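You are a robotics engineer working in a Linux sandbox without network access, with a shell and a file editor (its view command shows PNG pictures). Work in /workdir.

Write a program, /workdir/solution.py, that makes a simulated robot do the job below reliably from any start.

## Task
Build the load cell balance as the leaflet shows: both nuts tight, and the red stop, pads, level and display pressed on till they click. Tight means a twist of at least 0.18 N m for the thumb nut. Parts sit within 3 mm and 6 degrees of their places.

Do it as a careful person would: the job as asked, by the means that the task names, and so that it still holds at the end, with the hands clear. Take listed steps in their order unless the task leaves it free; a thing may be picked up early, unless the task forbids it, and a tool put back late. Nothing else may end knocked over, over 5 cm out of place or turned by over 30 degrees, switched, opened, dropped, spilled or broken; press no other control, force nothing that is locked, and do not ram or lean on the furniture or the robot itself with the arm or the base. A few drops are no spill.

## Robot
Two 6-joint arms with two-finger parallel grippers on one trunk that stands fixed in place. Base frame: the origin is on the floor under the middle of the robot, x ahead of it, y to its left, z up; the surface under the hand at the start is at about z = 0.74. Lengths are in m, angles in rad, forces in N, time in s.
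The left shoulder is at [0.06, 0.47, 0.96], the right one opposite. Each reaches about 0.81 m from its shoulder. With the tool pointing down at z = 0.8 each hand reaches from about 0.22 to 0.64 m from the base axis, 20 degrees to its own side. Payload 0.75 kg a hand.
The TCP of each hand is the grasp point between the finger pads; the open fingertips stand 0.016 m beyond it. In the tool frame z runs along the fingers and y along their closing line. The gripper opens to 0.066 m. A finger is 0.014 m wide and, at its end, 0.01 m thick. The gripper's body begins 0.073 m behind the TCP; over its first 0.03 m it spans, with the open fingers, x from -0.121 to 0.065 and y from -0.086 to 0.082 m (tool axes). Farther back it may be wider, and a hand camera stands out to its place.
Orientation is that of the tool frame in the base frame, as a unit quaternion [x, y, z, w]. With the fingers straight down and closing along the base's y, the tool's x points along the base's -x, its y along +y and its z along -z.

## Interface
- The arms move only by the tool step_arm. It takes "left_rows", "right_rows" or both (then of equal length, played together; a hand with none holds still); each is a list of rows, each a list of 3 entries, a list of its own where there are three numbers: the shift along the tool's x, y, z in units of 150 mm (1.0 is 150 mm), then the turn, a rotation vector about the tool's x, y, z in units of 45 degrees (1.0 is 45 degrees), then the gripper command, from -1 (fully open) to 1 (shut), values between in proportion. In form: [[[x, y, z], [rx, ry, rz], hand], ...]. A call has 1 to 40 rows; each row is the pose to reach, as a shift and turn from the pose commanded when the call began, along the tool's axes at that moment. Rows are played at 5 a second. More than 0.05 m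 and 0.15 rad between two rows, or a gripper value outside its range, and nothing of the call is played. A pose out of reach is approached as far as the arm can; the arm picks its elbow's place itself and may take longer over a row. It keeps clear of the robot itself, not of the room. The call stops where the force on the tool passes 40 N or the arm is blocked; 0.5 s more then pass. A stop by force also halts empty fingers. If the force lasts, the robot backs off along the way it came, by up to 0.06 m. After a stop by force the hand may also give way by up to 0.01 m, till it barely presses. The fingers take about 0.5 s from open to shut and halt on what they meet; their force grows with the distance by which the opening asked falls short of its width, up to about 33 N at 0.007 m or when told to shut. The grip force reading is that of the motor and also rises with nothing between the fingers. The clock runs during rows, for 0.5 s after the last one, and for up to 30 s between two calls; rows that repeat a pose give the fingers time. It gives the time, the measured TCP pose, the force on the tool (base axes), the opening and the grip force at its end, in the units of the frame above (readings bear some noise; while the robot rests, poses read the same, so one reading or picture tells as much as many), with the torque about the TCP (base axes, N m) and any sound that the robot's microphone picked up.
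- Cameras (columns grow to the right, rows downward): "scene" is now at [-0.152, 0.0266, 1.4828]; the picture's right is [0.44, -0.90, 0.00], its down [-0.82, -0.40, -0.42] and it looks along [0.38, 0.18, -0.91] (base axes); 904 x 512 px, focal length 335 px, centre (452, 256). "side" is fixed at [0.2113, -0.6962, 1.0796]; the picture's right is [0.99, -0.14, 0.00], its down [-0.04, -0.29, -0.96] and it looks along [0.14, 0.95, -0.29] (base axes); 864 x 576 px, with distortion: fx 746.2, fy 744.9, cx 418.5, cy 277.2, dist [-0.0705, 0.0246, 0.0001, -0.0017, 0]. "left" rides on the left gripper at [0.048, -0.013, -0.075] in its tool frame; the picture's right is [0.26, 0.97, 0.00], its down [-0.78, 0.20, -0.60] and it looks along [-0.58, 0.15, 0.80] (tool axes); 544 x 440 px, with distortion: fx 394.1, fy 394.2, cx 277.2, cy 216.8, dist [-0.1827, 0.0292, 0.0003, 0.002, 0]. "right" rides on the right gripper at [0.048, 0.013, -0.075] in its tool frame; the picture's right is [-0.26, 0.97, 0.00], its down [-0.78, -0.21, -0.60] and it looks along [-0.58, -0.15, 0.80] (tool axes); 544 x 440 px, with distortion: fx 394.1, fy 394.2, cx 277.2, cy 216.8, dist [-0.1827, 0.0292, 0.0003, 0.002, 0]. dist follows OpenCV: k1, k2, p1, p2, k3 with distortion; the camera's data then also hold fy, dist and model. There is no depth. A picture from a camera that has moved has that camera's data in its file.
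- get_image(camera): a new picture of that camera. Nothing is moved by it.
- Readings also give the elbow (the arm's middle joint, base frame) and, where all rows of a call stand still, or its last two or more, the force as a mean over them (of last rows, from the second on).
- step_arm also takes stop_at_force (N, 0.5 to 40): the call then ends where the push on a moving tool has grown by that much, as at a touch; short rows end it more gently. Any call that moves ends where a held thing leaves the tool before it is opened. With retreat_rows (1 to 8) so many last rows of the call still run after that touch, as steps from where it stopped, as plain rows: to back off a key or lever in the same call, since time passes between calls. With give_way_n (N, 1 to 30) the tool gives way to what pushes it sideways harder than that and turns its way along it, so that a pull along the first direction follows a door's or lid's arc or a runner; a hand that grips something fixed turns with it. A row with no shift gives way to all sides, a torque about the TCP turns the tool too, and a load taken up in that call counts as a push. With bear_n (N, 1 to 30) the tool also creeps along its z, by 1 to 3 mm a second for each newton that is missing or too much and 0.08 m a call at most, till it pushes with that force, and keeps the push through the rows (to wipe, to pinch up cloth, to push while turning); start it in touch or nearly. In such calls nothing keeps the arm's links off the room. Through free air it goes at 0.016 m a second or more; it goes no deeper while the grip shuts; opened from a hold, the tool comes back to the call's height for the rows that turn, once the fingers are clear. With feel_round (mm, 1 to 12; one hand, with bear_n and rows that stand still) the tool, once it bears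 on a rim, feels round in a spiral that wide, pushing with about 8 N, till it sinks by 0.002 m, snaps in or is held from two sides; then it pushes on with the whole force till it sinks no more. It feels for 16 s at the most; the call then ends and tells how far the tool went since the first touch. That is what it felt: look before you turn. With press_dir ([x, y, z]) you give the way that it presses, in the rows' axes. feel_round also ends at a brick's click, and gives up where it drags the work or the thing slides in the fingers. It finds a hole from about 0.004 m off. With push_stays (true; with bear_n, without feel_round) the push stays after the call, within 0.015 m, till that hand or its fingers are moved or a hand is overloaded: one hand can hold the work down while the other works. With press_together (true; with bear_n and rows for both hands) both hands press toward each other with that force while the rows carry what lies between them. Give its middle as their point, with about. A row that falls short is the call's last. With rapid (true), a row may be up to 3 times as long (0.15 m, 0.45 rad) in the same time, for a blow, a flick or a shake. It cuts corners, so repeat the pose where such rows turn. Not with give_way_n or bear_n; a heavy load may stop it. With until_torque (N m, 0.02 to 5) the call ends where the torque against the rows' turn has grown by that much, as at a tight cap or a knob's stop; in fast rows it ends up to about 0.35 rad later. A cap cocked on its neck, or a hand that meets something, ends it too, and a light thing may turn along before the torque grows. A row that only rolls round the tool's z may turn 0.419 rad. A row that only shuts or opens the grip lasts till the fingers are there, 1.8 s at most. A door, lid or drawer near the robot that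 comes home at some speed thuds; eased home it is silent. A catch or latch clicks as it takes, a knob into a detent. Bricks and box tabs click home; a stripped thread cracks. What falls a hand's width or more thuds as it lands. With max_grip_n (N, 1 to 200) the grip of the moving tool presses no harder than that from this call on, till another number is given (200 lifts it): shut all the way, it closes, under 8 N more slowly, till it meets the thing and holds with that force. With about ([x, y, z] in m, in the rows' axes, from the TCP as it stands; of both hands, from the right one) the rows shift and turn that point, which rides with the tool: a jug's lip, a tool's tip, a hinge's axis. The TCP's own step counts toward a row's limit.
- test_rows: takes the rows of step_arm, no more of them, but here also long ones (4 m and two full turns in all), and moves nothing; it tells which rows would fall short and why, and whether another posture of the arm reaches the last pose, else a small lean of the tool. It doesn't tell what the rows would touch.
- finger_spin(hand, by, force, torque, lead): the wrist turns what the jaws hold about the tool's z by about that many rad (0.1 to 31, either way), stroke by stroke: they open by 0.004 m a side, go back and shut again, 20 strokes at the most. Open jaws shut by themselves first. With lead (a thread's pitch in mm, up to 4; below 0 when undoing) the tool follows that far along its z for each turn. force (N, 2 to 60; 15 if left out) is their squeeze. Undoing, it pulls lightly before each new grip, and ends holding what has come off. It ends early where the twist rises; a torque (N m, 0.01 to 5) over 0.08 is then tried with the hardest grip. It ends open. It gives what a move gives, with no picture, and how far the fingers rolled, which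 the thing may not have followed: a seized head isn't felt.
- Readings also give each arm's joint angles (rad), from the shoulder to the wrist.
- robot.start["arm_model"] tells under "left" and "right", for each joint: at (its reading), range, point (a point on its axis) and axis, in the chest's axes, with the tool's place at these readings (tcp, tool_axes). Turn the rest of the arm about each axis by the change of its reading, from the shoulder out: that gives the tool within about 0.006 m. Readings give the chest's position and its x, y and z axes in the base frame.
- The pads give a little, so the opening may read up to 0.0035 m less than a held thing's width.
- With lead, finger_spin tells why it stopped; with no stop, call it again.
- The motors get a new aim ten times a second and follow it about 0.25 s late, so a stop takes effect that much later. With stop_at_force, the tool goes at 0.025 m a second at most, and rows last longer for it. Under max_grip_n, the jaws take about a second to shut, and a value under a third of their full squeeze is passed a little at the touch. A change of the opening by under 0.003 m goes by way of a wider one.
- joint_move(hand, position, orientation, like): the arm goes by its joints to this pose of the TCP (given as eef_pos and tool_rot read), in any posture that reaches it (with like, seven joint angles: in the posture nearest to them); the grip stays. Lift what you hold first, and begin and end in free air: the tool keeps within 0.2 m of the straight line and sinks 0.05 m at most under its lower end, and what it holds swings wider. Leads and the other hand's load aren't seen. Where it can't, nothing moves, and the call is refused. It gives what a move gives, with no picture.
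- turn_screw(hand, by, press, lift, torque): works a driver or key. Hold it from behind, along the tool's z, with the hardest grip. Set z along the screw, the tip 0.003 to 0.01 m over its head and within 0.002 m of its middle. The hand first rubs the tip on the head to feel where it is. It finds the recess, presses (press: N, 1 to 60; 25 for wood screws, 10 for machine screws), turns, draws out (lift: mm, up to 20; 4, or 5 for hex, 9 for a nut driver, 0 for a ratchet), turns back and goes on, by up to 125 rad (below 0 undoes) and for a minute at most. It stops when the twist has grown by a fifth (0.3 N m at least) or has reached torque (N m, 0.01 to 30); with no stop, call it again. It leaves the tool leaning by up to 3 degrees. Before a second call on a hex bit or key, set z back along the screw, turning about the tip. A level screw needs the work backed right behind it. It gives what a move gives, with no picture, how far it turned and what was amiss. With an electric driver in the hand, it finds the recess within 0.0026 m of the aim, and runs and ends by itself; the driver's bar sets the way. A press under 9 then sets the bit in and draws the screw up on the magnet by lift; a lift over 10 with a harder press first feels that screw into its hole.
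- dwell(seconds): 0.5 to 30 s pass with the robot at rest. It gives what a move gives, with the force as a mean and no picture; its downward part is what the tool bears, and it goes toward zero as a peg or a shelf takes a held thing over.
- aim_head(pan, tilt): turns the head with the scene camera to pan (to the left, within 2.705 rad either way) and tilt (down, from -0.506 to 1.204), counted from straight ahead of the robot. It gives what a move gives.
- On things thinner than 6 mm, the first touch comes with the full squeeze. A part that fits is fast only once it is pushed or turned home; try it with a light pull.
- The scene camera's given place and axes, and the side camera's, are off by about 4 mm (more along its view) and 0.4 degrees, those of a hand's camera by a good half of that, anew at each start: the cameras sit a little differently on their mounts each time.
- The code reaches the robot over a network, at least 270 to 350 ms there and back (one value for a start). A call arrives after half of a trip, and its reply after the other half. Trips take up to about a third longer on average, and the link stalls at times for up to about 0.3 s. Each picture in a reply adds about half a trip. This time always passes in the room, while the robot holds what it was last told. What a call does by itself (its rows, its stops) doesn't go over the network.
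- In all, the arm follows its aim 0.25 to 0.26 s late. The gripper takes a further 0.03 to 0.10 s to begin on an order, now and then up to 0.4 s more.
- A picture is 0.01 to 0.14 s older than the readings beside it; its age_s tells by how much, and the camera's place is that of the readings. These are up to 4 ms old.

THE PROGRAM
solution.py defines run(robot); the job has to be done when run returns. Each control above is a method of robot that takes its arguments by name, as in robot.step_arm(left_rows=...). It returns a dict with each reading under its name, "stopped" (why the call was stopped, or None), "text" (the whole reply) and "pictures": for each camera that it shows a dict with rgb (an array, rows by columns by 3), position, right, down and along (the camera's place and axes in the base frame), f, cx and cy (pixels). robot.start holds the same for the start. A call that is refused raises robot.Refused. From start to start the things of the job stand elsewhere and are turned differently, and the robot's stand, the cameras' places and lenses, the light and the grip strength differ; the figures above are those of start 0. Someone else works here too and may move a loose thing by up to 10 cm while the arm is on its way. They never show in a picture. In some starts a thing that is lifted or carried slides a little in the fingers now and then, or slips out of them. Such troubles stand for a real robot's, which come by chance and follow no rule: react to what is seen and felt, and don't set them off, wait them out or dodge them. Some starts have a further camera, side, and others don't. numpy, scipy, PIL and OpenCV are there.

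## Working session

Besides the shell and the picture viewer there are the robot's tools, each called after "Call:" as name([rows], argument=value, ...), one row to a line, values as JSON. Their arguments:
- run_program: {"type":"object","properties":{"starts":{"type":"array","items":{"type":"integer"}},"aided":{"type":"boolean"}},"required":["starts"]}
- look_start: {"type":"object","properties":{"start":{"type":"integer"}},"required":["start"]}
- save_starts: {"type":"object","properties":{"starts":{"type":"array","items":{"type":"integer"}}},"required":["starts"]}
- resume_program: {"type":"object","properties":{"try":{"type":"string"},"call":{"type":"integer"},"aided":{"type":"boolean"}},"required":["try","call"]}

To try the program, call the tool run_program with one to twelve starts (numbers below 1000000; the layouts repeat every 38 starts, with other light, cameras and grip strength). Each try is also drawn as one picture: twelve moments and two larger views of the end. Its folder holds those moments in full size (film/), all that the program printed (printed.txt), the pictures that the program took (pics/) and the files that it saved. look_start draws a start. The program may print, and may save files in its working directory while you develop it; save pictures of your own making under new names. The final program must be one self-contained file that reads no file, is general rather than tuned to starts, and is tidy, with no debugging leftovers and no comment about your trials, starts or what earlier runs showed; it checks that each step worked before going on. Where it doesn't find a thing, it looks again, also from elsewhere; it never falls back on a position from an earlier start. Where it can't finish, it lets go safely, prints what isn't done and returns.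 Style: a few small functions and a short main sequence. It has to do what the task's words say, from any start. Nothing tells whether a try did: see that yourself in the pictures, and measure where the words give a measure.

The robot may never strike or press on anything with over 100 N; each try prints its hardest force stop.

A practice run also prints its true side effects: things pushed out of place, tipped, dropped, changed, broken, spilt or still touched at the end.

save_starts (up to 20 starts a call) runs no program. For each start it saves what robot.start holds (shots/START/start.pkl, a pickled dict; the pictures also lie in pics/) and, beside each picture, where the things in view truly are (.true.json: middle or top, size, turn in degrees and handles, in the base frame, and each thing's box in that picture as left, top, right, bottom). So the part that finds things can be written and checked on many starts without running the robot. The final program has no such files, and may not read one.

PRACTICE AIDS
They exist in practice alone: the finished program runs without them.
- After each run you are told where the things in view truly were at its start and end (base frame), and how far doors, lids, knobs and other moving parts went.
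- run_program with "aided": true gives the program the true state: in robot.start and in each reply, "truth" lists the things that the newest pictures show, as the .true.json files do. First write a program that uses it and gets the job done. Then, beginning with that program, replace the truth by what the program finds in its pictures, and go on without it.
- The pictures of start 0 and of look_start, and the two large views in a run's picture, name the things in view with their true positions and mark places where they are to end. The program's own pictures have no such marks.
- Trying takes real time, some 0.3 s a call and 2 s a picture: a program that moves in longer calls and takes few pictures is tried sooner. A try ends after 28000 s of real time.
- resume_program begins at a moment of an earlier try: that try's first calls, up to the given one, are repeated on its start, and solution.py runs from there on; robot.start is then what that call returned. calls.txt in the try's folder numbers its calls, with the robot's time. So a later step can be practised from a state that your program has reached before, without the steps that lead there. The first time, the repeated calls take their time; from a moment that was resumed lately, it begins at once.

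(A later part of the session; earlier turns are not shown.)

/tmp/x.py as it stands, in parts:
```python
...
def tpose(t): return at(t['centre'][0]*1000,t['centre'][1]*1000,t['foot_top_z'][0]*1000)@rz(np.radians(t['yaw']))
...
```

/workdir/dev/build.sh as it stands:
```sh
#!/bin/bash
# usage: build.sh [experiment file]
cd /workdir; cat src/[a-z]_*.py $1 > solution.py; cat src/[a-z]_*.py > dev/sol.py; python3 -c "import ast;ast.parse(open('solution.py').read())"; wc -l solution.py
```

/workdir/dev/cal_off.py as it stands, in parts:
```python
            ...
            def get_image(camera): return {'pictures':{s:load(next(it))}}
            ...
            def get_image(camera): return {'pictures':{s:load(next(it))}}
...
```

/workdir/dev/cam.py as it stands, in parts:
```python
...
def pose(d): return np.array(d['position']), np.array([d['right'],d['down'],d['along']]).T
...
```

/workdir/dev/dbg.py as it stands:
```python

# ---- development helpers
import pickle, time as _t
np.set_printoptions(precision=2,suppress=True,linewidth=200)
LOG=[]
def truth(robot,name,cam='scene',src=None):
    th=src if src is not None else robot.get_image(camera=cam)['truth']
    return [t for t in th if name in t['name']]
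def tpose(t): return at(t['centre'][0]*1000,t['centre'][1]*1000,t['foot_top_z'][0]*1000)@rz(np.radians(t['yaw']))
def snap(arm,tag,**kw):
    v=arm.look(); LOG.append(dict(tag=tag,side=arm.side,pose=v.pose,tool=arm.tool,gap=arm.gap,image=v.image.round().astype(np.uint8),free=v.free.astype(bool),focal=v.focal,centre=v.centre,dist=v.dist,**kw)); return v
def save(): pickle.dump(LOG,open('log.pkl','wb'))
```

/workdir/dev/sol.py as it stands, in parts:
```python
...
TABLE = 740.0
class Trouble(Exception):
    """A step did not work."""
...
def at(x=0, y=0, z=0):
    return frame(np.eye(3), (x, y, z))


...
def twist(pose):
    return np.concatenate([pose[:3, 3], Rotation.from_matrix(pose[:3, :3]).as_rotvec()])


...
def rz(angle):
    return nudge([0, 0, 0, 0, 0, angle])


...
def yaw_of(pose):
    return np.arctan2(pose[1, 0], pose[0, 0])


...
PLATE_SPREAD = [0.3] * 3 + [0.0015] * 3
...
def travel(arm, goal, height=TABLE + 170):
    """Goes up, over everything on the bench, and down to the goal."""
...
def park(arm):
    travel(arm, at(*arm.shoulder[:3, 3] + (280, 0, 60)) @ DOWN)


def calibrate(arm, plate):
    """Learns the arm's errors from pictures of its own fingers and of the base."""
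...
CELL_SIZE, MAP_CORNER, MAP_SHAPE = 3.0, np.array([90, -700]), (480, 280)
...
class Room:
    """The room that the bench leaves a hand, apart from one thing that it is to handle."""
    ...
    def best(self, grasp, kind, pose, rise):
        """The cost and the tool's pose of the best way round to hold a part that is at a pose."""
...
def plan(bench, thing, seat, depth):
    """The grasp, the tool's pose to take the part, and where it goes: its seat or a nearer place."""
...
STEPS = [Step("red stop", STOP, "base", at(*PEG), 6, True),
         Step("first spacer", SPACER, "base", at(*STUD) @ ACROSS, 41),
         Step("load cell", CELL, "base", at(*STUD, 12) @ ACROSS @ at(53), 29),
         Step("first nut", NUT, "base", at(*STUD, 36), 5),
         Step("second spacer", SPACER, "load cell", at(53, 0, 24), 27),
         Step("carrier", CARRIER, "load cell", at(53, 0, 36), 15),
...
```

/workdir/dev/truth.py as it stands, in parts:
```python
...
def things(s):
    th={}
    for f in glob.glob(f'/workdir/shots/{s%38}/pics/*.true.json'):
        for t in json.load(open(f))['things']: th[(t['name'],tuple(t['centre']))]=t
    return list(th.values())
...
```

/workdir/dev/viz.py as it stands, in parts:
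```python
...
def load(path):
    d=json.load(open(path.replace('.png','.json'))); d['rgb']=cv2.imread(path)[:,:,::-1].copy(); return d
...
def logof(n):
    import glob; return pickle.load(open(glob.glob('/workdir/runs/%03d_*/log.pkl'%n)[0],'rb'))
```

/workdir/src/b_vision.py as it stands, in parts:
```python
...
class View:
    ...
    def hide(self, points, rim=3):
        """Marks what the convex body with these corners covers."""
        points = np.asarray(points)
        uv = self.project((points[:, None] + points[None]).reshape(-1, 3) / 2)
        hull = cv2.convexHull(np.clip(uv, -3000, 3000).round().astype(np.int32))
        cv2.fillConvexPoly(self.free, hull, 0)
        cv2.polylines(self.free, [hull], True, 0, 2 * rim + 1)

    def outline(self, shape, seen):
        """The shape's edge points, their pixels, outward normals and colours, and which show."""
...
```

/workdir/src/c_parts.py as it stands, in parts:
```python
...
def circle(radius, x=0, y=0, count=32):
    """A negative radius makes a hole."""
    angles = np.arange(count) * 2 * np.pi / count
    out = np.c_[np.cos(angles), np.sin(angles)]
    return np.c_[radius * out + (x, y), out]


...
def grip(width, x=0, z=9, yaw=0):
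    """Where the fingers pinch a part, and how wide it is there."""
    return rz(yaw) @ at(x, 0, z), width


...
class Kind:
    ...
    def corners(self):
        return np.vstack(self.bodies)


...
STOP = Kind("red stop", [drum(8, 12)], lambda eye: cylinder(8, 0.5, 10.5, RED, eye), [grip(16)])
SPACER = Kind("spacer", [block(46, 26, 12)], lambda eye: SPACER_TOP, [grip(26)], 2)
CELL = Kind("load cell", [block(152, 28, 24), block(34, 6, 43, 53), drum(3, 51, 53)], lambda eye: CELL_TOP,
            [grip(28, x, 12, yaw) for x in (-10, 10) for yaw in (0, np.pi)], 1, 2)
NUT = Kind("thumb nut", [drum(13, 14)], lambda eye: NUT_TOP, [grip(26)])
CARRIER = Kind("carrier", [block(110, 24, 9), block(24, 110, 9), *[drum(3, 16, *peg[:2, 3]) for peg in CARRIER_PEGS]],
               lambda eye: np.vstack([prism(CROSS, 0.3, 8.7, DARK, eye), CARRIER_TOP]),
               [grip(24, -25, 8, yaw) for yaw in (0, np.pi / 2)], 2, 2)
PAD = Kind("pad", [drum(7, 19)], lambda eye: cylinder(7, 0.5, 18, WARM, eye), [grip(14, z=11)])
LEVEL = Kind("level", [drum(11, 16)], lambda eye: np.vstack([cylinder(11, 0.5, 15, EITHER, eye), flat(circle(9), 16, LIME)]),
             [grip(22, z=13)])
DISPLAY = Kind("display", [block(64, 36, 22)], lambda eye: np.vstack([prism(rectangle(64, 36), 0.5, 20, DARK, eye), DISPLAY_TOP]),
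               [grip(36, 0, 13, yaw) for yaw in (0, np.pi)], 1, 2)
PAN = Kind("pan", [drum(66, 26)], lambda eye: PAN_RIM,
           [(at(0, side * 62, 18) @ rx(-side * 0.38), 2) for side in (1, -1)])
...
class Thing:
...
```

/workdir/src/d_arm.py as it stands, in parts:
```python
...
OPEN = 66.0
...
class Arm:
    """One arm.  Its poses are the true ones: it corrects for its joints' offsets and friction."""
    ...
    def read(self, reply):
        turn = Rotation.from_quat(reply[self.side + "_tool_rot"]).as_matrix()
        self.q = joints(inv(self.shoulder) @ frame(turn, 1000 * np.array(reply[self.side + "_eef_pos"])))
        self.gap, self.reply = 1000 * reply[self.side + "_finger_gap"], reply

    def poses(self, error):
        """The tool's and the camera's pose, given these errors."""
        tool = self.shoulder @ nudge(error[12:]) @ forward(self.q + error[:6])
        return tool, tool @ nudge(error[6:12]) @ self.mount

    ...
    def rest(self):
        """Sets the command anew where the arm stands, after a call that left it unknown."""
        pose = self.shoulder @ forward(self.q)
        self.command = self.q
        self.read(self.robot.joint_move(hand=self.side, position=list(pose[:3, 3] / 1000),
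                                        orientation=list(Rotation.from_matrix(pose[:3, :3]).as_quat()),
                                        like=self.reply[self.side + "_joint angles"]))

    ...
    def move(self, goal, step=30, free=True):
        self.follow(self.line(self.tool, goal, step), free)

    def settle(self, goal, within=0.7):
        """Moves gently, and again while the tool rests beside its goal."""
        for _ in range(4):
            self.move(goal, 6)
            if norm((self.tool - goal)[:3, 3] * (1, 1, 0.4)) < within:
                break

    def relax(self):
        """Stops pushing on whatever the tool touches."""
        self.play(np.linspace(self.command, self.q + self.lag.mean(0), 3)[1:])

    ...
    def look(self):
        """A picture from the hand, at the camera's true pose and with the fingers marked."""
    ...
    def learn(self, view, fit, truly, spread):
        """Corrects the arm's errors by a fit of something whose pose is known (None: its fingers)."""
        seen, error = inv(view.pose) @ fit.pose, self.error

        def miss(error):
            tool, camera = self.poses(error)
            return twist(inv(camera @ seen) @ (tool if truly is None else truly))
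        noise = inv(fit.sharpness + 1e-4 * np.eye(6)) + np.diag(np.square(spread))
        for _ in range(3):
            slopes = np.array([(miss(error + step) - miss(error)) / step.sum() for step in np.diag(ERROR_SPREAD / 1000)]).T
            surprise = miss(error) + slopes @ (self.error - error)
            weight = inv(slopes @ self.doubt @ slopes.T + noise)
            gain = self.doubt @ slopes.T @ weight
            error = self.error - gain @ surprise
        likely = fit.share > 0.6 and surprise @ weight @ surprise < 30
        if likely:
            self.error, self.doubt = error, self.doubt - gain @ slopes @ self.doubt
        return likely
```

View /workdir/start0/pics/000_scene.png

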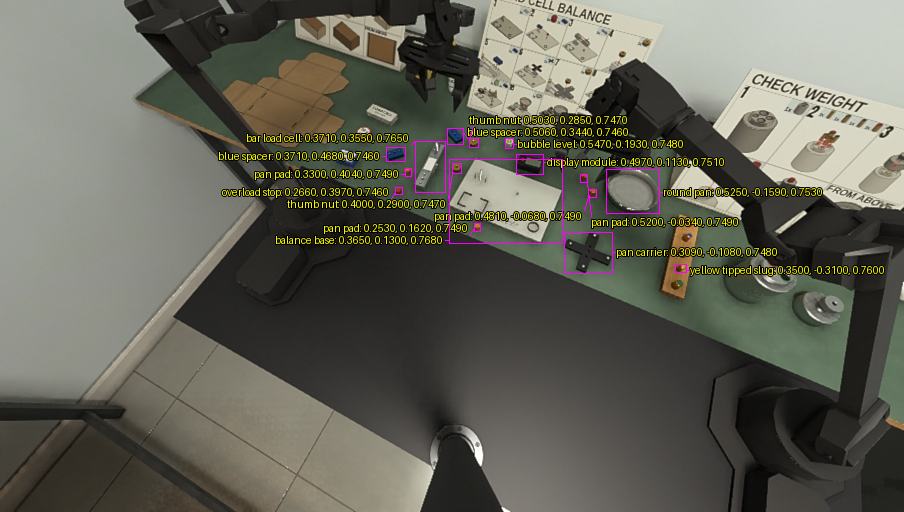

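```bash
cd /workdir; ls shots/0 shots/0/pics runs runs/008*; cat dev/truth.py dev/mont.py dev/x2.py; dev/py -c "
from truth import things
for t in things(0): print(t)
"
```

```text
runs:
003_start6
004_start6
005_start0
006_start14
007_start0
008_start0
009_start0
009_start5

runs/008_start0:
calls.txt
film
film.png
log.pkl
pics
printed.txt
solution.py

shots/0:
pics
start.pkl

shots/0/pics:
000_left.json
000_left.png
000_left.true.json
000_right.json
000_right.png
000_right.true.json
000_scene.json
000_scene.png
000_scene.true.json
000_side.json
000_side.png
000_side.true.json
import json,glob
def things(s):
    th={}
    for f in glob.glob(f'/workdir/shots/{s%38}/pics/*.true.json'):
        for t in json.load(open(f))['things']: th[(t['name'],tuple(t['centre']))]=t
    return list(th.values())
def get(s,name): return [t for t in things(s) if t['name']==name]
import sys,cv2,numpy as np
def mont(files,out,cols=3,scale=1.2):
    ims=[]
    for f in files:
        im=cv2.imread(f) if isinstance(f,str) else f
        im=cv2.resize(im,None,fx=scale,fy=scale,interpolation=cv2.INTER_CUBIC if scale>1 else cv2.INTER_AREA)
        if isinstance(f,str): cv2.putText(im,f.split('/')[-1],(5,18),0,0.55,(0,255,255),1)
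        ims.append(im)
    h=max(i.shape[0] for i in ims); w=max(i.shape[1] for i in ims)
    rows=(len(ims)+cols-1)//cols
    M=np.zeros((rows*h,cols*w,3),np.uint8)
    for k,im in enumerate(ims): M[k//cols*h:k//cols*h+im.shape[0],k%cols*w:k%cols*w+im.shape[1]]=im
    cv2.imwrite(out,M)
if __name__=='__main__':
    mont(sys.argv[4:],sys.argv[1],int(sys.argv[2]),float(sys.argv[3]))
def run(robot):
    L=Arm(robot,'left'); L.rest(); travel(L,at(400,200,870)@DOWN); D=[]
    def rec(tag): D.append((tag,L.command.copy(),L.q.copy(),L.reply['left_contact_force'],L.reply['left_joint angles']))
    st=np.array([.7,3,2,1.2,1.5,1.2])/1000; c=L.command.copy()
    for sg,n in ((1,12),(-1,24),(1,24)):
        for k in range(n): c=c+sg*st; L.play([c]); rec('step')
    # ramps of several speeds within one call
    c0=c.copy()
    for rows in (3,6,12,24,6,12,3):
        for sg in (-1,1):
            c1=c+sg*st*22; L.play([*np.linspace(c,c1,rows+1)[1:],c1]); c=c1; rec('ramp%d %d'%(rows,sg))
            L.play([c]*3); rec('  hold')
    pickle.dump(D,open('fr.pkl','wb'))
    for d in D[60:]: print(d[0],(d[1]-d[2])*1000)
{'name': 'blue spacer', 'centre': [0.371, 0.468, 0.746], 'size': [0.046, 0.026, 0.012], 'yaw': -43.0, 'tilt': 0, 'foot_top_z': [0.74, 0.752], 'box': [428, 36, 494, 97]}
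{'name': 'bar load cell', 'centre': [0.371, 0.355, 0.765], 'size': [0.152, 0.028, 0.051], 'yaw': 5.0, 'tilt': 0, 'foot_top_z': [0.74, 0.791], 'box': [301, -38, 382, 125]}
{'name': 'blue spacer', 'centre': [0.506, 0.344, 0.746], 'size': [0.046, 0.026, 0.012], 'yaw': -120.0, 'tilt': 0, 'foot_top_z': [0.74, 0.752], 'box': [255, 138, 307, 188]}
{'name': 'pan carrier', 'centre': [0.309, -0.108, 0.748], 'size': [0.11, 0.11, 0.016], 'yaw': 179.0, 'tilt': 0, 'foot_top_z': [0.74, 0.756]}
{'name': 'round pan', 'centre': [0.525, -0.159, 0.753], 'size': [0.132, 0.129, 0.026], 'yaw': -180.0, 'tilt': 0, 'foot_top_z': [0.74, 0.766]}
{'name': 'overload stop', 'centre': [0.266, 0.397, 0.746], 'size': [0.016, 0.016, 0.012], 'yaw': -37.0, 'tilt': 0, 'foot_top_z': [0.74, 0.752]}
{'name': 'thumb nut', 'centre': [0.4, 0.29, 0.747], 'size': [0.026, 0.026, 0.014], 'yaw': -66.0, 'tilt': 0, 'foot_top_z': [0.74, 0.754], 'box': [231, 27, 264, 62]}
{'name': 'thumb nut', 'centre': [0.503, 0.285, 0.747], 'size': [0.026, 0.026, 0.014], 'yaw': 69.0, 'tilt': 0, 'foot_top_z': [0.74, 0.754], 'box': [207, 135, 236, 165]}
{'name': 'bubble level', 'centre': [0.547, 0.193, 0.748], 'size': [0.022, 0.022, 0.016], 'yaw': -132.0, 'tilt': 0, 'foot_top_z': [0.74, 0.756]}
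{'name': 'display module', 'centre': [0.497, 0.113, 0.751], 'size': [0.064, 0.036, 0.022], 'yaw': 96.0, 'tilt': 0, 'foot_top_z': [0.74, 0.762], 'box': [6, 83, 83, 123]}
{'name': 'pan pad', 'centre': [0.253, 0.162, 0.749], 'size': [0.014, 0.014, 0.019], 'yaw': -105.0, 'tilt': 0, 'foot_top_z': [0.74, 0.759]}
{'name': 'pan pad', 'centre': [0.33, 0.404, 0.749], 'size': [0.014, 0.014, 0.019], 'yaw': 79.0, 'tilt': 0, 'foot_top_z': [0.74, 0.759], 'box': [401, -15, 426, 9]}
{'name': 'pan pad', 'centre': [0.481, -0.068, 0.749], 'size': [0.014, 0.014, 0.019], 'yaw': -135.0, 'tilt': 0, 'foot_top_z': [0.74, 0.759]}
{'name': 'pan pad', 'centre': [0.52, -0.034, 0.749], 'size': [0.014, 0.014, 0.019], 'yaw': 103.0, 'tilt': 0, 'foot_top_z': [0.74, 0.759]}
{'name': 'balance base', 'centre': [0.365, 0.13, 0.768], 'size': [0.25, 0.17, 0.056], 'yaw': -90.0, 'tilt': 0, 'foot_top_z': [0.74, 0.796], 'box': [-17, -36, 218, 107]}
{'name': 'yellow tipped slug', 'centre': [0.35, -0.31, 0.76], 'size': [0.011, 0.011, 0.028], 'yaw': 0.0, 'tilt': 0, 'foot_top_z': [0.746, 0.774]}
```

```bash
cd /workdir; 
python3 - <<'E'
import re
p='src/d_arm.py'; s=open(p).read()
s=s.replace("""            self.error, self.doubt = error, self.doubt - gain @ slopes @ self.doubt
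""","""            self.error, self.doubt = error, self.doubt - gain @ slopes @ self.doubt
            view.pose = self.poses(error)[1]
""")
open(p,'w').write(s)
E
cat > dev/aid.py <<'E'

# ---- aided bench
NAMES={'blue spacer':SPACER,'bar load cell':CELL,'pan carrier':CARRIER,'round pan':PAN,'overload stop':STOP,'thumb nut':NUT,'bubble level':LEVEL,'display module':DISPLAY,'pan pad':PAD}
class Bench:
    def __init__(self,robot):
        self.robot=robot; self.arms=[Arm(robot,'left'),Arm(robot,'right')]; self.built={}
        for a in self.arms: a.rest(); park(a)
        robot.aim_head(pan=0.25,tilt=1.0)
        T=robot.get_image(camera='scene')['truth']
        self.loose=[Thing(NAMES[t['name']],tpose(t)) for t in T if t['name'] in NAMES]
        B=[t for t in T if 'balance base' in t['name']][0]
        self.plate=at(*tpose(B)[:2,3],755)
        self.clutter=np.full(MAP_SHAPE,TABLE,np.float32)
        self.clutter[:,:int((230-90)/3)]+=2; self.clutter[:,int((self.plate[0,3]+230-90)/3):]+=2
def tell(robot,*names):
    for t in robot.get_image(camera='scene')['truth']:
        if any(n in t['name'] for n in names): print('   truth',t['name'],t['centre'],t['yaw'],t['tilt'],t['foot_top_z'])
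def state(): pass
E
cat > dev/x3.py <<'E'
def keep(b,name):
    r=b.robot; b.robot=None
    for a in b.arms: a.robot=None; a.reply={k:v for k,v in a.reply.items() if k!='pictures'}
    d=dict(arms=[a.__dict__.copy() for a in b.arms],plate=b.plate,clutter=b.clutter,loose=[(t.kind.name,t.pose) for t in b.loose],built={k:(t.kind.name,t.pose) for k,t in b.built.items()})
    pickle.dump(d,open(name+'.pkl','wb')); b.robot=r
    for a in b.arms: a.robot=r
def run(robot):
    b=Bench(robot)
    print([(t.kind.name,t.pose[:2,3]) for t in b.loose])
    for a in b.arms:
        calibrate(a,b.plate); print(a.side,a.error[:6]*1000,a.error[6:9],a.error[12:15],a.lag*1000); park(a)
    keep(b,'calibrated')
E
cat dev/dbg.py dev/aid.py dev/x3.py > /tmp/x.py; dev/build.sh /tmp/x.py
```

```text
725 solution.py
```

Call:
run_program(starts=[0,5], aided=true)

```text
start 0: the program crashed; ended at 14 s after 6 calls; force stops 0; side effects: none; picture: runs/010_start0/film.png
truly, at the start (base frame, m): blue spacer middle [0.371, 0.468, 0.746], turned -43.0 degrees; bar load cell middle [0.371, 0.355, 0.765], turned 5.0 degrees; blue spacer middle [0.506, 0.344, 0.746], turned -120.0 degrees; pan carrier middle [0.309, -0.108, 0.748], turned 179.0 degrees; round pan middle [0.525, -0.159, 0.753], turned -180.0 degrees; overload stop middle [0.266, 0.397, 0.746], turned -37.0 degrees; thumb nut middle [0.4, 0.29, 0.747], turned -66.0 degrees; thumb nut middle [0.503, 0.285, 0.747], turned 69.0 degrees; bubble level middle [0.547, 0.193, 0.748], turned -132.0 degrees; display module middle [0.497, 0.113, 0.751], turned 96.0 degrees; pan pad middle [0.253, 0.162, 0.749], turned -105.0 degrees; pan pad middle [0.33, 0.404, 0.749], turned 79.0 degrees; pan pad middle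 [0.481, -0.068, 0.749], turned -135.0 degrees; pan pad middle [0.52, -0.034, 0.749], turned 103.0 degrees; balance base middle [0.365, 0.13, 0.768], turned -90.0 degrees; yellow tipped slug middle [0.35, -0.31, 0.76], turned 0.0 degrees
truly, at the end (base frame, m): blue spacer middle [0.371, 0.468, 0.746], turned -43.0 degrees; bar load cell middle [0.371, 0.355, 0.765], turned 5.0 degrees; blue spacer middle [0.506, 0.344, 0.746], turned -120.0 degrees; pan carrier middle [0.309, -0.108, 0.748], turned 179.0 degrees; round pan middle [0.525, -0.159, 0.753], turned -180.0 degrees; overload stop middle [0.266, 0.397, 0.746], turned -37.0 degrees; thumb nut middle [0.4, 0.29, 0.747], turned -66.0 degrees; thumb nut middle [0.503, 0.285, 0.747], turned 69.0 degrees; bubble level middle [0.547, 0.193, 0.748], turned -132.0 degrees; display module middle [0.497, 0.113, 0.751], turned 96.0 degrees; pan pad middle [0.253, 0.162, 0.749], turned -105.0 degrees; pan pad middle [0.33, 0.404, 0.749], turned 79.0 degrees; pan pad middle [0.481, -0.068, 0.749], turned -135.0 degrees; pan pad middle [0.52, -0.034, 0.749], turned 103.0 degrees; check weight body middle [0.385, -0.46, 0.788], turned -90.0 degrees; blue weight case middle [0.3, 0.58, 0.748], turned -84.0 degrees
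Traceback (most recent call last):
  File "solution.py", line 721, in run
    b=Bench(robot)
  File "solution.py", line 706, in __init__
    B=[t for t in T if 'balance base' in t['name']][0]
      ~~~~~~~~~~~~~~~~~~~~~~~~~~~~~~~~~~~~~~~~~~~~~^^^
IndexError: list index out of range

start 5: the program crashed; ended at 14 s after 6 calls; force stops 0; side effects: none; picture: runs/010_start5/film.png
truly, at the start (base frame, m): blue spacer middle [0.619, 0.302, 0.746], turned 37.0 degrees; bar load cell middle [0.32, 0.325, 0.765], turned -123.0 degrees; blue spacer middle [0.496, 0.229, 0.746], turned -35.0 degrees; pan carrier middle [0.366, -0.19, 0.748], turned 172.0 degrees; round pan middle [0.537, -0.249, 0.753], turned 160.0 degrees; overload stop middle [0.533, 0.308, 0.746], turned -27.0 degrees; thumb nut middle [0.624, 0.114, 0.747], turned 50.0 degrees; thumb nut middle [0.405, 0.29, 0.747], turned -8.0 degrees; bubble level middle [0.555, 0.021, 0.748], turned -14.0 degrees; display module middle [0.556, -0.056, 0.751], turned 15.0 degrees; pan pad middle [0.447, 0.43, 0.749], turned 39.0 degrees; pan pad middle [0.628, -0.035, 0.749], turned -25.0 degrees; pan pad middle [0.471, -0.129, 0.749], turned -27.0 degrees; pan pad middle [0.573, 0.129, 0.749], turned 49.0 degrees; balance base middle [0.415, 0.03, 0.768], turned -90.0 degrees; green tipped slug middle [0.355, -0.41, 0.76], turned 0.0 degrees
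truly, at the end (base frame, m): blue spacer middle [0.619, 0.302, 0.746], turned 37.0 degrees; bar load cell middle [0.32, 0.325, 0.765], turned -123.0 degrees; blue spacer middle [0.496, 0.229, 0.746], turned -35.0 degrees; pan carrier middle [0.366, -0.19, 0.748], turned 172.0 degrees; round pan middle [0.537, -0.249, 0.753], turned 160.0 degrees; overload stop middle [0.533, 0.308, 0.746], turned -27.0 degrees; thumb nut middle [0.624, 0.114, 0.747], turned 50.0 degrees; thumb nut middle [0.405, 0.29, 0.747], turned -8.0 degrees; bubble level middle [0.555, 0.021, 0.748], turned -14.0 degrees; display module middle [0.556, -0.056, 0.751], turned 15.0 degrees; pan pad middle [0.447, 0.43, 0.749], turned 39.0 degrees; pan pad middle [0.628, -0.035, 0.749], turned -25.0 degrees; pan pad middle [0.471, -0.129, 0.749], turned -27.0 degrees; pan pad middle [0.573, 0.129, 0.749], turned 49.0 degrees; green tipped slug middle [0.355, -0.41, 0.76], turned 0.0 degrees; check weight body middle [0.435, -0.56, 0.788], turned -90.0 degrees
Traceback (most recent call last):
  File "solution.py", line 721, in run
    b=Bench(robot)
  File "solution.py", line 706, in __init__
    B=[t for t in T if 'balance base' in t['name']][0]
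      ~~~~~~~~~~~~~~~~~~~~~~~~~~~~~~~~~~~~~~~~~~~~~^^^
IndexError: list index out of range
```

```bash
cd /workdir; ls runs/010_start0/pics; python3 dev/mont.py /tmp/m.png 1 1.5 $(ls runs/010_start0/pics/*scene.png | tail -1) $(ls runs/010_start5/pics/*scene.png | tail -1)
sed -i "s/T=robot.get_image(camera='scene')\['truth'\]/T=robot.start['truth']/; /aim_head/d" dev/aid.py
cat dev/dbg.py dev/aid.py dev/x3.py > /tmp/x.py; dev/build.sh /tmp/x.py
```

```text
000_left.json
000_left.png
000_right.json
000_right.png
000_scene.json
000_scene.png
000_side.json
000_side.png
008_scene.json
008_scene.png
724 solution.py
```

View /tmp/m.png

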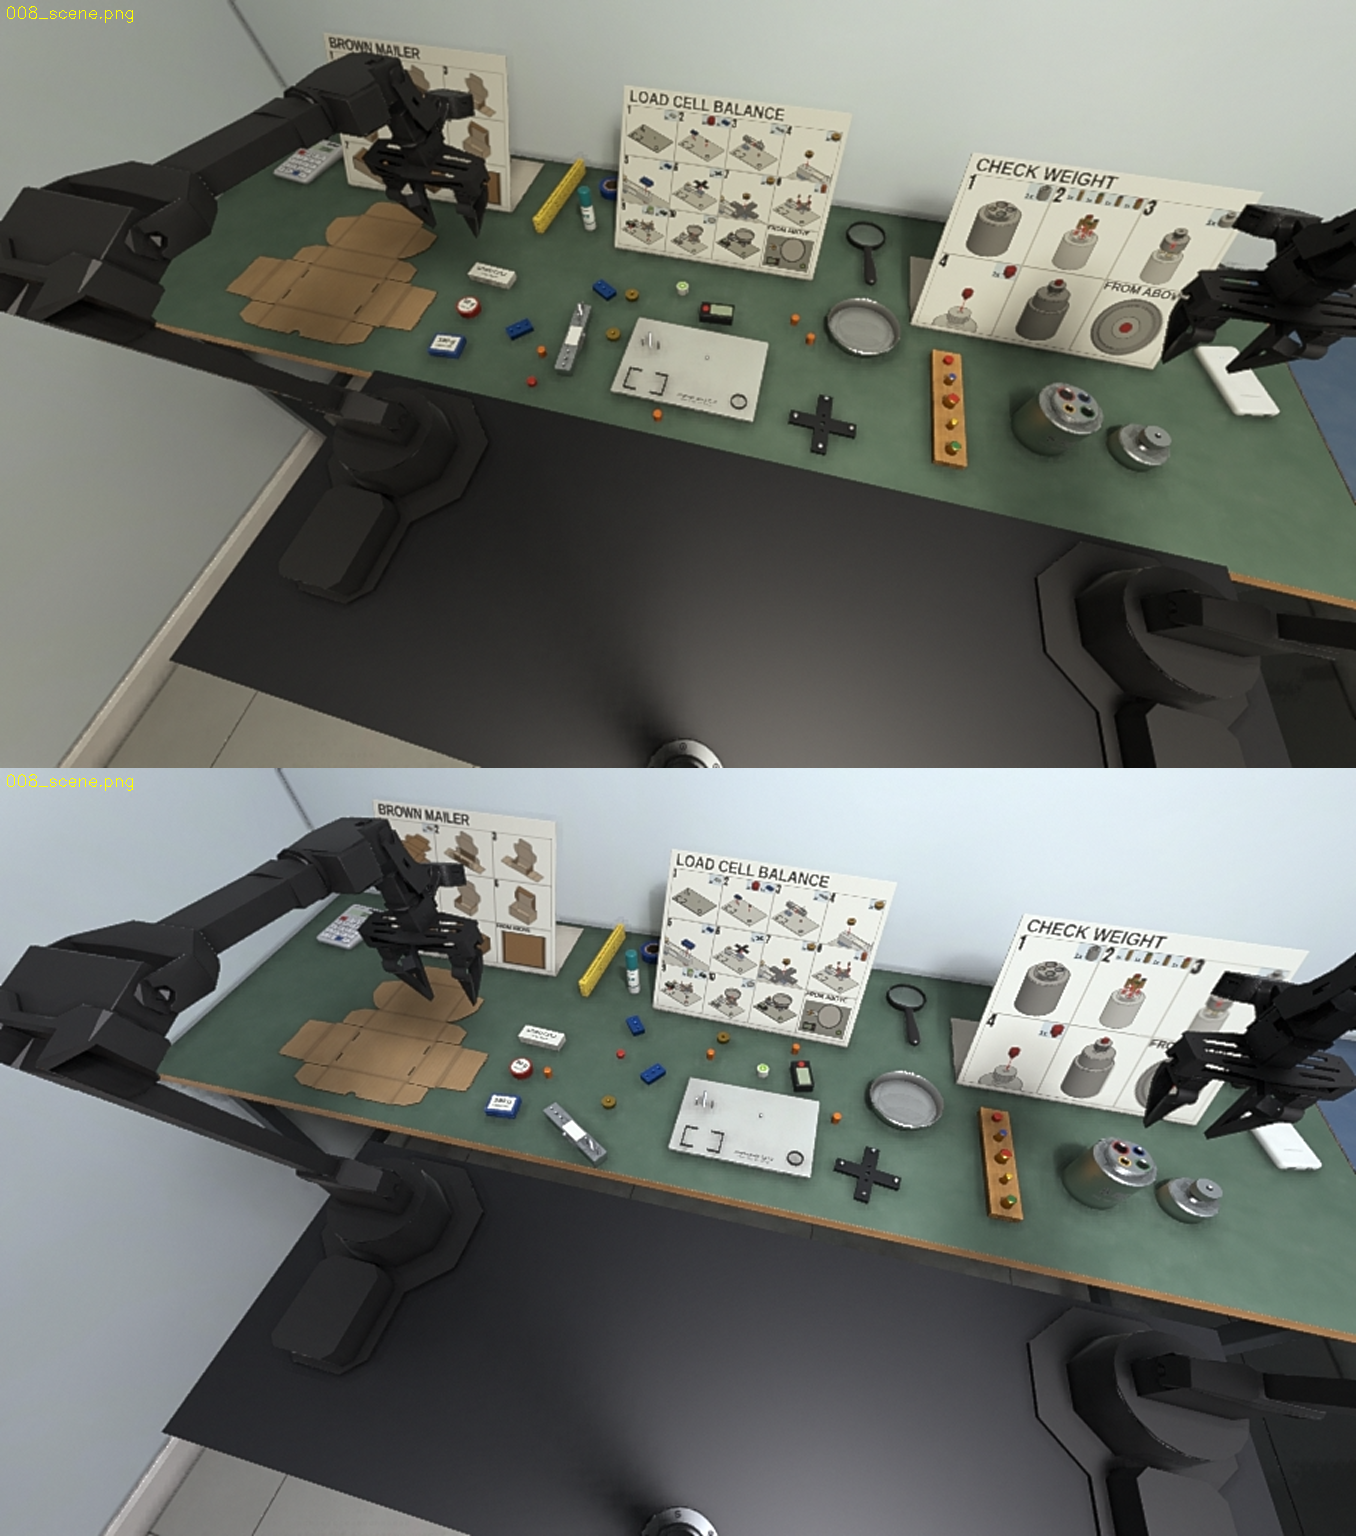

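Call:
run_program(starts=[0,5], aided=true)

```text
start 0: the program ran to its end; ended at 85 s after 26 calls; force stops 0; side effects: none; picture: runs/011_start0/film.png
truly, at the start (base frame, m): blue spacer middle [0.371, 0.468, 0.746], turned -43.0 degrees; bar load cell middle [0.371, 0.355, 0.765], turned 5.0 degrees; blue spacer middle [0.506, 0.344, 0.746], turned -120.0 degrees; pan carrier middle [0.309, -0.108, 0.748], turned 179.0 degrees; round pan middle [0.525, -0.159, 0.753], turned -180.0 degrees; overload stop middle [0.266, 0.397, 0.746], turned -37.0 degrees; thumb nut middle [0.4, 0.29, 0.747], turned -66.0 degrees; thumb nut middle [0.503, 0.285, 0.747], turned 69.0 degrees; bubble level middle [0.547, 0.193, 0.748], turned -132.0 degrees; display module middle [0.497, 0.113, 0.751], turned 96.0 degrees; pan pad middle [0.253, 0.162, 0.749], turned -105.0 degrees; pan pad middle [0.33, 0.404, 0.749], turned 79.0 degrees; pan pad middle [0.481, -0.068, 0.749], turned -135.0 degrees; pan pad middle [0.52, -0.034, 0.749], turned 103.0 degrees; balance base middle [0.365, 0.13, 0.768], turned -90.0 degrees; yellow tipped slug middle [0.35, -0.31, 0.76], turned 0.0 degrees
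truly, at the end (base frame, m): blue spacer middle [0.371, 0.468, 0.746], turned -43.0 degrees; bar load cell middle [0.371, 0.355, 0.765], turned 5.0 degrees; blue spacer middle [0.506, 0.344, 0.746], turned -120.0 degrees; pan carrier middle [0.309, -0.108, 0.748], turned 179.0 degrees; round pan middle [0.525, -0.159, 0.753], turned -180.0 degrees; overload stop middle [0.266, 0.397, 0.746], turned -37.0 degrees; thumb nut middle [0.4, 0.29, 0.747], turned -66.0 degrees; thumb nut middle [0.503, 0.285, 0.747], turned 69.0 degrees; bubble level middle [0.547, 0.193, 0.748], turned -132.0 degrees; display module middle [0.497, 0.113, 0.751], turned 96.0 degrees; pan pad middle [0.253, 0.162, 0.749], turned -105.0 degrees; pan pad middle [0.33, 0.404, 0.749], turned 79.0 degrees; pan pad middle [0.481, -0.068, 0.749], turned -135.0 degrees; pan pad middle [0.52, -0.034, 0.749], turned 103.0 degrees; check weight body middle [0.385, -0.46, 0.788], turned -90.0 degrees; blue weight case middle [0.3, 0.58, 0.748], turned -84.0 degrees
[('spacer', array([371., 468.])), ('load cell', array([371., 355.])), ('spacer', array([506., 344.])), ('carrier', array([ 309., -108.])), ('pan', array([ 525., -159.])), ('red stop', array([266., 397.])), ('thumb nut', array([400., 290.])), ('thumb nut', array([503., 285.])), ('level', array([547., 193.])), ('display', array([497., 113.])), ('pad', array([253., 162.])), ('pad', array([330., 404.])), ('pad', array([481., -68.])), ('pad', array([520., -34.]))]
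left [ -7.12   2.68  -1.25  30.15 -66.36   3.11] [ 1.32  0.42 -3.12] [-13.02  -0.26   1.5 ] [[  0.   -30.11 -10.97  -3.23  -1.77  -0.43]
 [  2.23  -2.95  -1.17   0.55   2.68   3.75]]
right [  5.67   3.17   1.83 -17.27  -8.62 -22.54] [ 1.41  1.26 -0.53] [-1.3   0.74  1.71] [[ -0.51 -38.74 -17.06  -2.62  -4.71  -4.04]
 [  1.71  -0.91  -0.25   4.5    2.51   4.19]]

start 5: the program ran to its end; ended at 87 s after 26 calls; force stops 0; side effects: none; picture: runs/011_start5/film.png
truly, at the start (base frame, m): blue spacer middle [0.619, 0.302, 0.746], turned 37.0 degrees; bar load cell middle [0.32, 0.325, 0.765], turned -123.0 degrees; blue spacer middle [0.496, 0.229, 0.746], turned -35.0 degrees; pan carrier middle [0.366, -0.19, 0.748], turned 172.0 degrees; round pan middle [0.537, -0.249, 0.753], turned 160.0 degrees; overload stop middle [0.533, 0.308, 0.746], turned -27.0 degrees; thumb nut middle [0.624, 0.114, 0.747], turned 50.0 degrees; thumb nut middle [0.405, 0.29, 0.747], turned -8.0 degrees; bubble level middle [0.555, 0.021, 0.748], turned -14.0 degrees; display module middle [0.556, -0.056, 0.751], turned 15.0 degrees; pan pad middle [0.447, 0.43, 0.749], turned 39.0 degrees; pan pad middle [0.628, -0.035, 0.749], turned -25.0 degrees; pan pad middle [0.471, -0.129, 0.749], turned -27.0 degrees; pan pad middle [0.573, 0.129, 0.749], turned 49.0 degrees; balance base middle [0.415, 0.03, 0.768], turned -90.0 degrees; green tipped slug middle [0.355, -0.41, 0.76], turned 0.0 degrees
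truly, at the end (base frame, m): blue spacer middle [0.619, 0.302, 0.746], turned 37.0 degrees; bar load cell middle [0.32, 0.325, 0.765], turned -123.0 degrees; blue spacer middle [0.496, 0.229, 0.746], turned -35.0 degrees; pan carrier middle [0.366, -0.19, 0.748], turned 172.0 degrees; round pan middle [0.537, -0.249, 0.753], turned 160.0 degrees; overload stop middle [0.533, 0.308, 0.746], turned -27.0 degrees; thumb nut middle [0.624, 0.114, 0.747], turned 50.0 degrees; thumb nut middle [0.405, 0.29, 0.747], turned -8.0 degrees; bubble level middle [0.555, 0.021, 0.748], turned -14.0 degrees; display module middle [0.556, -0.056, 0.751], turned 15.0 degrees; pan pad middle [0.447, 0.43, 0.749], turned 39.0 degrees; pan pad middle [0.628, -0.035, 0.749], turned -25.0 degrees; pan pad middle [0.471, -0.129, 0.749], turned -27.0 degrees; pan pad middle [0.573, 0.129, 0.749], turned 49.0 degrees; green tipped slug middle [0.355, -0.41, 0.76], turned 0.0 degrees; check weight body middle [0.435, -0.56, 0.788], turned -90.0 degrees
[('spacer', array([619., 302.])), ('load cell', array([320., 325.])), ('spacer', array([496., 229.])), ('carrier', array([ 366., -190.])), ('pan', array([ 537., -249.])), ('red stop', array([533., 308.])), ('thumb nut', array([624., 114.])), ('thumb nut', array([405., 290.])), ('level', array([555.,  21.])), ('display', array([556., -56.])), ('pad', array([447., 430.])), ('pad', array([628., -35.])), ('pad', array([ 471., -129.])), ('pad', array([573., 129.]))]
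left [ 11.24 -13.52  10.62 -50.19   0.65 -10.58] [-3.74  1.12  3.25] [3.62 1.96 3.08] [[ -1.07 -37.67 -19.07  -1.59  -3.5    0.31]
 [  2.52  -4.09   0.35  -0.18   8.09   2.54]]
right [ -9.59  -0.36  -1.52  21.81  38.79 -34.65] [-2.46 -0.78  4.16] [6.83 0.42 1.13] [[ -4.74 -39.45 -17.38  -5.36   0.51  -7.04]
 [  3.14  -3.22  -5.44   4.8    7.75   6.62]]
```

```bash
cd /workdir; cat > src/g_hand.py <<'E'

# ---------------------------------------------------------------- taking and setting parts

LOOSE_SPREAD = [25, 25, 1.5, 0.003, 0.003, 0.3]
HELD_SPREAD = [1.5, 0.7, 1.2, 0.02, 0.02, 0.02]
BUILT_SPREAD = [0.8, 0.8, 0.6, 0.004, 0.004, 0.01]


def sight(arm, thing, span):
    """Corrects the pose of a loose part by a picture from the hand."""
    view, kind = arm.look(), thing.kind
    turns = (-0.2, 0, 0.2) if span > 30 and kind.turns < 24 else (0,)
    guises = [rz(2 * np.pi * k / kind.guises / kind.turns) for k in range(kind.guises if span > 30 else 1)]
    fit = max((view.fit(kind.shape, thing.pose @ guise, LOOSE_SPREAD, span, turns) for guise in guises),
              key=lambda fit: fit.share * fit.hits)
    note("sight", view, [(kind.shape, fit.pose)], fit, thing.pose)
    if fit.share < 0.5:
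        raise Trouble("the %s is not where it was" % kind.name)
    thing.pose = at(*fit.pose[:3, 3]) @ rz(yaw_of(fit.pose))


def pick(bench, thing, grasp):
    arm, kind, room = grasp.arm, thing.kind, Room(bench, thing)

    def aim():
        tool = room.best(grasp, kind, thing.pose, 20)[1]
        if tool is None:
            raise Trouble("there is no room to take the %s" % kind.name)
        return tool
    back = 40 + 0.6 * np.ptp(kind.corners[:, 0])
    arm.opening = OPEN
    travel(arm, aim() @ at(0.4 * back - 18, 0, -back))
    sight(arm, thing, 60)
    arm.opening = min(OPEN, grasp.width + 14)
    arm.move(aim() @ at(z=-26))
    sight(arm, thing, 15)
    tool = aim()
    arm.settle(tool @ at(z=-22), 1.2)
    arm.move(tool, 6)
    arm.grip(0)
    say("grip", arm.gap, grasp.width, twist(inv(tool) @ arm.tool))
    if abs(arm.gap + 1.5 - grasp.width) > 3.5:
        raise Trouble("the fingers missed the %s" % kind.name)
    grasp.hold = inv(thing.pose) @ arm.tool
    arm.move(at(z=25) @ arm.tool, 8)


def see_held(view, grasp, kind):
    """Corrects how a part lies in the fingers."""
    tool = grasp.arm.tool
    fit = view.fit(kind.shape, tool @ inv(grasp.hold), HELD_SPREAD, 12, axes=tool)
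    note("held", view, [(kind.shape, fit.pose)], fit, tool @ inv(grasp.hold))
    if fit.share < 0.5:
        raise Trouble("the %s is not in the fingers" % kind.name)
    grasp.hold = inv(fit.pose) @ tool
    for body in Thing(kind, fit.pose).bodies:
        view.hide(body)


def see_built(bench, arm, view, name):
    """Corrects the arm by the base, and the pose of one part of the balance."""
    free = view.free.copy()
    for thing in bench.built.values():
        for body in thing.bodies:
            view.hide(body)
    fit = view.fit(plate_shape, bench.plate, [3] * 3 + [0.01] * 3)
    ok = fit.hits > 25 and arm.learn(view, fit, bench.plate, PLATE_SPREAD)
    note("plate %s" % ok, view, [(plate_shape, fit.pose)], fit, bench.plate)
    if name == "base":
        return bench.plate
    view.free, host = free, bench.built[name]
    for thing in list(bench.built.values())[list(bench.built).index(name) + 1:]:
        for body in thing.bodies:
            view.hide(body)
    fit = view.fit(host.kind.shape, host.pose, BUILT_SPREAD)
    note("host", view, [(host.kind.shape, fit.pose)], fit, host.pose)
    if fit.share > 0.6 and fit.hits > 20:
        host.pose = fit.pose
    return host.pose


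def line_up(bench, grasp, step):
    """Brings the held part to just over its seat; gives the tool's pose with the part seated."""
    arm, kind = grasp.arm, step.kind
    seat = (bench.plate if step.host == "base" else bench.built[step.host].pose) @ step.place
    tool = Room(bench).best(grasp, kind, seat, step.depth + 12)[1]
    if tool is None:
        raise Trouble("there is no room to set the %s" % kind.name)
    place = step.place @ inv(seat) @ tool @ inv(grasp.hold)
    travel(arm, at(z=step.depth + 14) @ tool)
    for rise in 5, 2.5:
        view = arm.look()
        see_held(view, grasp, kind)
        tool = see_built(bench, arm, view, step.host) @ place @ grasp.hold
        arm.settle(at(z=step.depth + rise) @ tool, 0.5)
        say("lined", twist(inv(at(z=step.depth + rise) @ tool) @ arm.tool))
    return tool
E
cat >> dev/aid.py <<'E'
NOTES=[]
def say(tag,*a): print(' ',tag,*[np.round(x,3) if isinstance(x,(np.ndarray,float)) else x for x in a])
def note(tag,view,items,fit,prior):
    d=twist(inv(prior)@fit.pose); print('  [%d] %s share %.2f hits %d'%(len(NOTES),tag,fit.share,fit.hits),d[:3].round(1),(d[3:]*1000).round())
    im=cv2.resize(np.clip(255*(view.image[:,:,::-1]/255)**0.8,0,255).astype(np.uint8),None,fx=2,fy=2,interpolation=cv2.INTER_CUBIC)
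    for shape,pose in items:
        _,uv,n,c,ok=view.outline(shape,inv(view.pose)@pose)
        for u in uv[ok]: cv2.circle(im,tuple(np.round(((u+.5)*2-.5)*16).astype(int)),20,(255,0,255),-1,cv2.LINE_AA,4)
    cv2.putText(im,'%d %s %.2f %d'%(len(NOTES),tag,fit.share,fit.hits),(6,28),0,0.9,(0,255,255),2,cv2.LINE_AA)
    cv2.imwrite('n%03d.jpg'%len(NOTES),im); NOTES.append(tag)
KINDS={k.name:k for k in NAMES.values()}
def keep(b,name):
    n=int(open('calls.txt').read().strip().split('\n')[-1].split()[0].strip(':.')) if 0 else 0
    d=dict(arms=[{k:v for k,v in a.__dict__.items() if k not in('robot','reply')} for a in b.arms],plate=b.plate,clutter=b.clutter,loose=[(t.kind.name,t.pose) for t in b.loose],built={k:(t.kind.name,t.pose) for k,t in b.built.items()})
    pickle.dump(d,open(name+'.pkl','wb')); print('kept',name,'t=%.1f'%max(a.reply['time'] for a in b.arms))
def restore(robot,path):
    d=pickle.load(open('/workdir/runs/'+path+'.pkl','rb')); b=Bench.__new__(Bench); b.robot=robot; b.arms=[]
    for s in d['arms']:
        a=Arm.__new__(Arm); a.__dict__.update(s); a.robot=robot; a.read(robot.start); b.arms.append(a)
    b.plate,b.clutter=d['plate'],d['clutter']; b.loose=[Thing(KINDS[k],p) for k,p in d['loose']]; b.built={n:Thing(KINDS[k],p) for n,(k,p) in d['built'].items()}
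    return b
def extra(r): return [l for l in r['text'].split('\n') if not l.startswith(('left_','right_','chest','head','time'))]
E
cat > dev/x4.py <<'E'
def run(robot):
    b=restore(robot,'011_start0/calibrated'); print(robot.start.keys())
    for st in STEPS[:2]:
        seat=b.plate@st.place; th=[t for t in b.loose if t.kind is st.kind][0]
        g,to,c=plan(b,th,seat,st.depth); arm=g.arm; print(st.name,arm.side,g.lean,to is seat)
        pick(b,th,g); b.loose.remove(th)
        tool=line_up(b,g,st)
        for z in ([4,2,0,-2,-4,-6,-9,-12] if st.clicks else [38,35,25,17,14,5,0,-3]):
            arm.move(at(z=z)@tool,3,False); r=arm.reply
            print(z,(arm.tool-tool)[:3,3],r[arm.side+'_contact_force'],extra(r))
        tell(robot,'stop','spacer')
        arm.relax(); print('relaxed',(arm.tool-tool)[:3,3]); arm.grip(g.width+10); arm.move(at(z=40)@arm.tool,10)
        th.pose=seat; b.built[st.name]=th; tell(robot,'stop','spacer'); keep(b,st.name)
E
cat dev/dbg.py dev/aid.py dev/x4.py > /tmp/x.py; dev/build.sh /tmp/x.py; tail -5 runs/011_start0/calls.txt
```

```text
844 solution.py
22 72.2 s step_arm
23 72.5 s get_image
24 77.7 s step_arm
25 78.0 s get_image
26 84.9 s step_arm
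```

Call:
resume_program(try="011_start0", call=26, aided=true)

```text
start 0: the program ran to its end; ended at 209 s after 65 calls; force stops 0; side effects: none; picture: runs/012_start0/film.png
truly, at the start (base frame, m): blue spacer middle [0.371, 0.468, 0.746], turned -43.0 degrees; bar load cell middle [0.371, 0.355, 0.765], turned 5.0 degrees; blue spacer middle [0.506, 0.344, 0.746], turned -120.0 degrees; pan carrier middle [0.309, -0.108, 0.748], turned 179.0 degrees; round pan middle [0.525, -0.159, 0.753], turned -180.0 degrees; overload stop middle [0.266, 0.397, 0.746], turned -37.0 degrees; thumb nut middle [0.4, 0.29, 0.747], turned -66.0 degrees; thumb nut middle [0.503, 0.285, 0.747], turned 69.0 degrees; bubble level middle [0.547, 0.193, 0.748], turned -132.0 degrees; display module middle [0.497, 0.113, 0.751], turned 96.0 degrees; pan pad middle [0.253, 0.162, 0.749], turned -105.0 degrees; pan pad middle [0.33, 0.404, 0.749], turned 79.0 degrees; pan pad middle [0.481, -0.068, 0.749], turned -135.0 degrees; pan pad middle [0.52, -0.034, 0.749], turned 103.0 degrees; balance base middle [0.365, 0.13, 0.768], turned -90.0 degrees; yellow tipped slug middle [0.35, -0.31, 0.76], turned 0.0 degrees
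truly, at the end (base frame, m): blue spacer middle [0.387, 0.213, 0.76], turned -89.0 degrees; bar load cell middle [0.371, 0.355, 0.765], turned 5.0 degrees; blue spacer middle [0.506, 0.344, 0.746], turned -120.0 degrees; pan carrier middle [0.309, -0.108, 0.748], turned 179.0 degrees; round pan middle [0.525, -0.159, 0.753], turned -180.0 degrees; overload stop middle [0.387, 0.107, 0.76], turned -59.0 degrees; thumb nut middle [0.4, 0.29, 0.747], turned -66.0 degrees; thumb nut middle [0.503, 0.285, 0.747], turned 69.0 degrees; bubble level middle [0.547, 0.193, 0.748], turned -132.0 degrees; display module middle [0.497, 0.113, 0.751], turned 96.0 degrees; pan pad middle [0.253, 0.162, 0.749], turned -105.0 degrees; pan pad middle [0.33, 0.404, 0.749], turned 79.0 degrees; pan pad middle [0.481, -0.068, 0.749], turned -135.0 degrees; pan pad middle [0.52, -0.034, 0.749], turned 103.0 degrees; balance base middle [0.365, 0.13, 0.768], turned -90.0 degrees; check weight body middle [0.385, -0.46, 0.788], turned -90.0 degrees
[-4.9, 7.3, 12.2] ["left joints allow a turn about the tool's z of: [2.967, -2.967]"]
-12 [ 0.92 -0.41 -2.82] [-11.2, 13.8, 16.6] ["left joints allow a turn about the tool's z of: [2.967, -2.967]"]
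   truth blue spacer [0.371, 0.468, 0.746] -43.0 0 [0.74, 0.752]
   truth blue spacer [0.506, 0.344, 0.746] -120.0 0 [0.74, 0.752]
   truth overload stop [0.387, 0.107, 0.76] -59.0 0 [0.754, 0.766]
relaxed [ 0.83 -0.29 -3.05]
   truth blue spacer [0.371, 0.468, 0.746] -43.0 0 [0.74, 0.752]
   truth blue spacer [0.506, 0.344, 0.746] -120.0 0 [0.74, 0.752]
   truth overload stop [0.387, 0.107, 0.76] -59.0 0 [0.754, 0.766]
kept red stop t=149.5
first spacer left 0.0 True
  [6] sight share 0.96 hits 109 [-0.7 -0.2  0.2] [0. 0. 6.]
  [7] sight share 0.92 hits 105 [ 0.2  0.3 -0.5] [ 0.  1. -0.]
  grip 25.3 26 [-1.19  1.69 -1.92 -0.01 -0.01  0.  ]
  [8] held share 0.73 hits 65 [-0.6  1.8 -0.3] [ 2. -9. -5.]
  [9] plate True share 0.86 hits 95 [-0.4 -0.3 -0.6] [ 0. -3. -1.]
  lined [-0.06  0.03  0.68  0.    0.   -0.  ]
  [10] held share 0.69 hits 62 [ 0.4  0.2 -0.6] [-9. -9. -2.]
  [11] plate True share 0.88 hits 93 [-0.5 -0.4 -0.6] [-0. -3. -1.]
  lined [-0.45 -1.12  0.79  0.   -0.   -0.  ]
38 [ 0.04 -0.46 38.58] [1.7, -1.5, 3.3] ["left joints allow a turn about the tool's z of: [2.094, -3.84]"]
35 [ 0.62 -0.38 36.1 ] [-3.2, 4.8, 3.3] ["left joints allow a turn about the tool's z of: [2.094, -3.84]"]
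25 [-0.35  0.55 24.5 ] [0.9, 1.8, 2.9] ["left joints allow a turn about the tool's z of: [2.094, -3.84]"]
17 [-0.1   0.13 18.01] [2.1, -0.8, 3.6] ["left joints allow a turn about the tool's z of: [2.094, -3.84]"]
14 [-0.47 -0.11 14.64] [1.6, -0.3, 4.7] ["left joints allow a turn about the tool's z of: [2.094, -3.84]"]
5 [ 0.67 -0.45  5.05] [-3.2, 4.0, 4.0] ["left joints allow a turn about the tool's z of: [2.094, -3.84]"]
0 [ 0.02 -0.2  -0.23] [1.5, -0.5, 6.0] ["left joints allow a turn about the tool's z of: [2.094, -3.84]"]
-3 [ 0.34 -0.35 -0.29] [-8.5, 7.1, 8.7] ["left joints allow a turn about the tool's z of: [2.094, -3.84]"]
   truth blue spacer [0.387, 0.212, 0.76] -90.0 1 [0.754, 0.767]
   truth blue spacer [0.506, 0.344, 0.746] -120.0 0 [0.74, 0.752]
   truth overload stop [0.387, 0.107, 0.76] -59.0 0 [0.754, 0.766]
relaxed [ 0.35 -0.25 -0.39]
   truth blue spacer [0.387, 0.213, 0.76] -89.0 0 [0.754, 0.766]
   truth blue spacer [0.506, 0.344, 0.746] -120.0 0 [0.74, 0.752]
   truth overload stop [0.387, 0.107, 0.76] -59.0 0 [0.754, 0.766]
kept first spacer t=208.6
```

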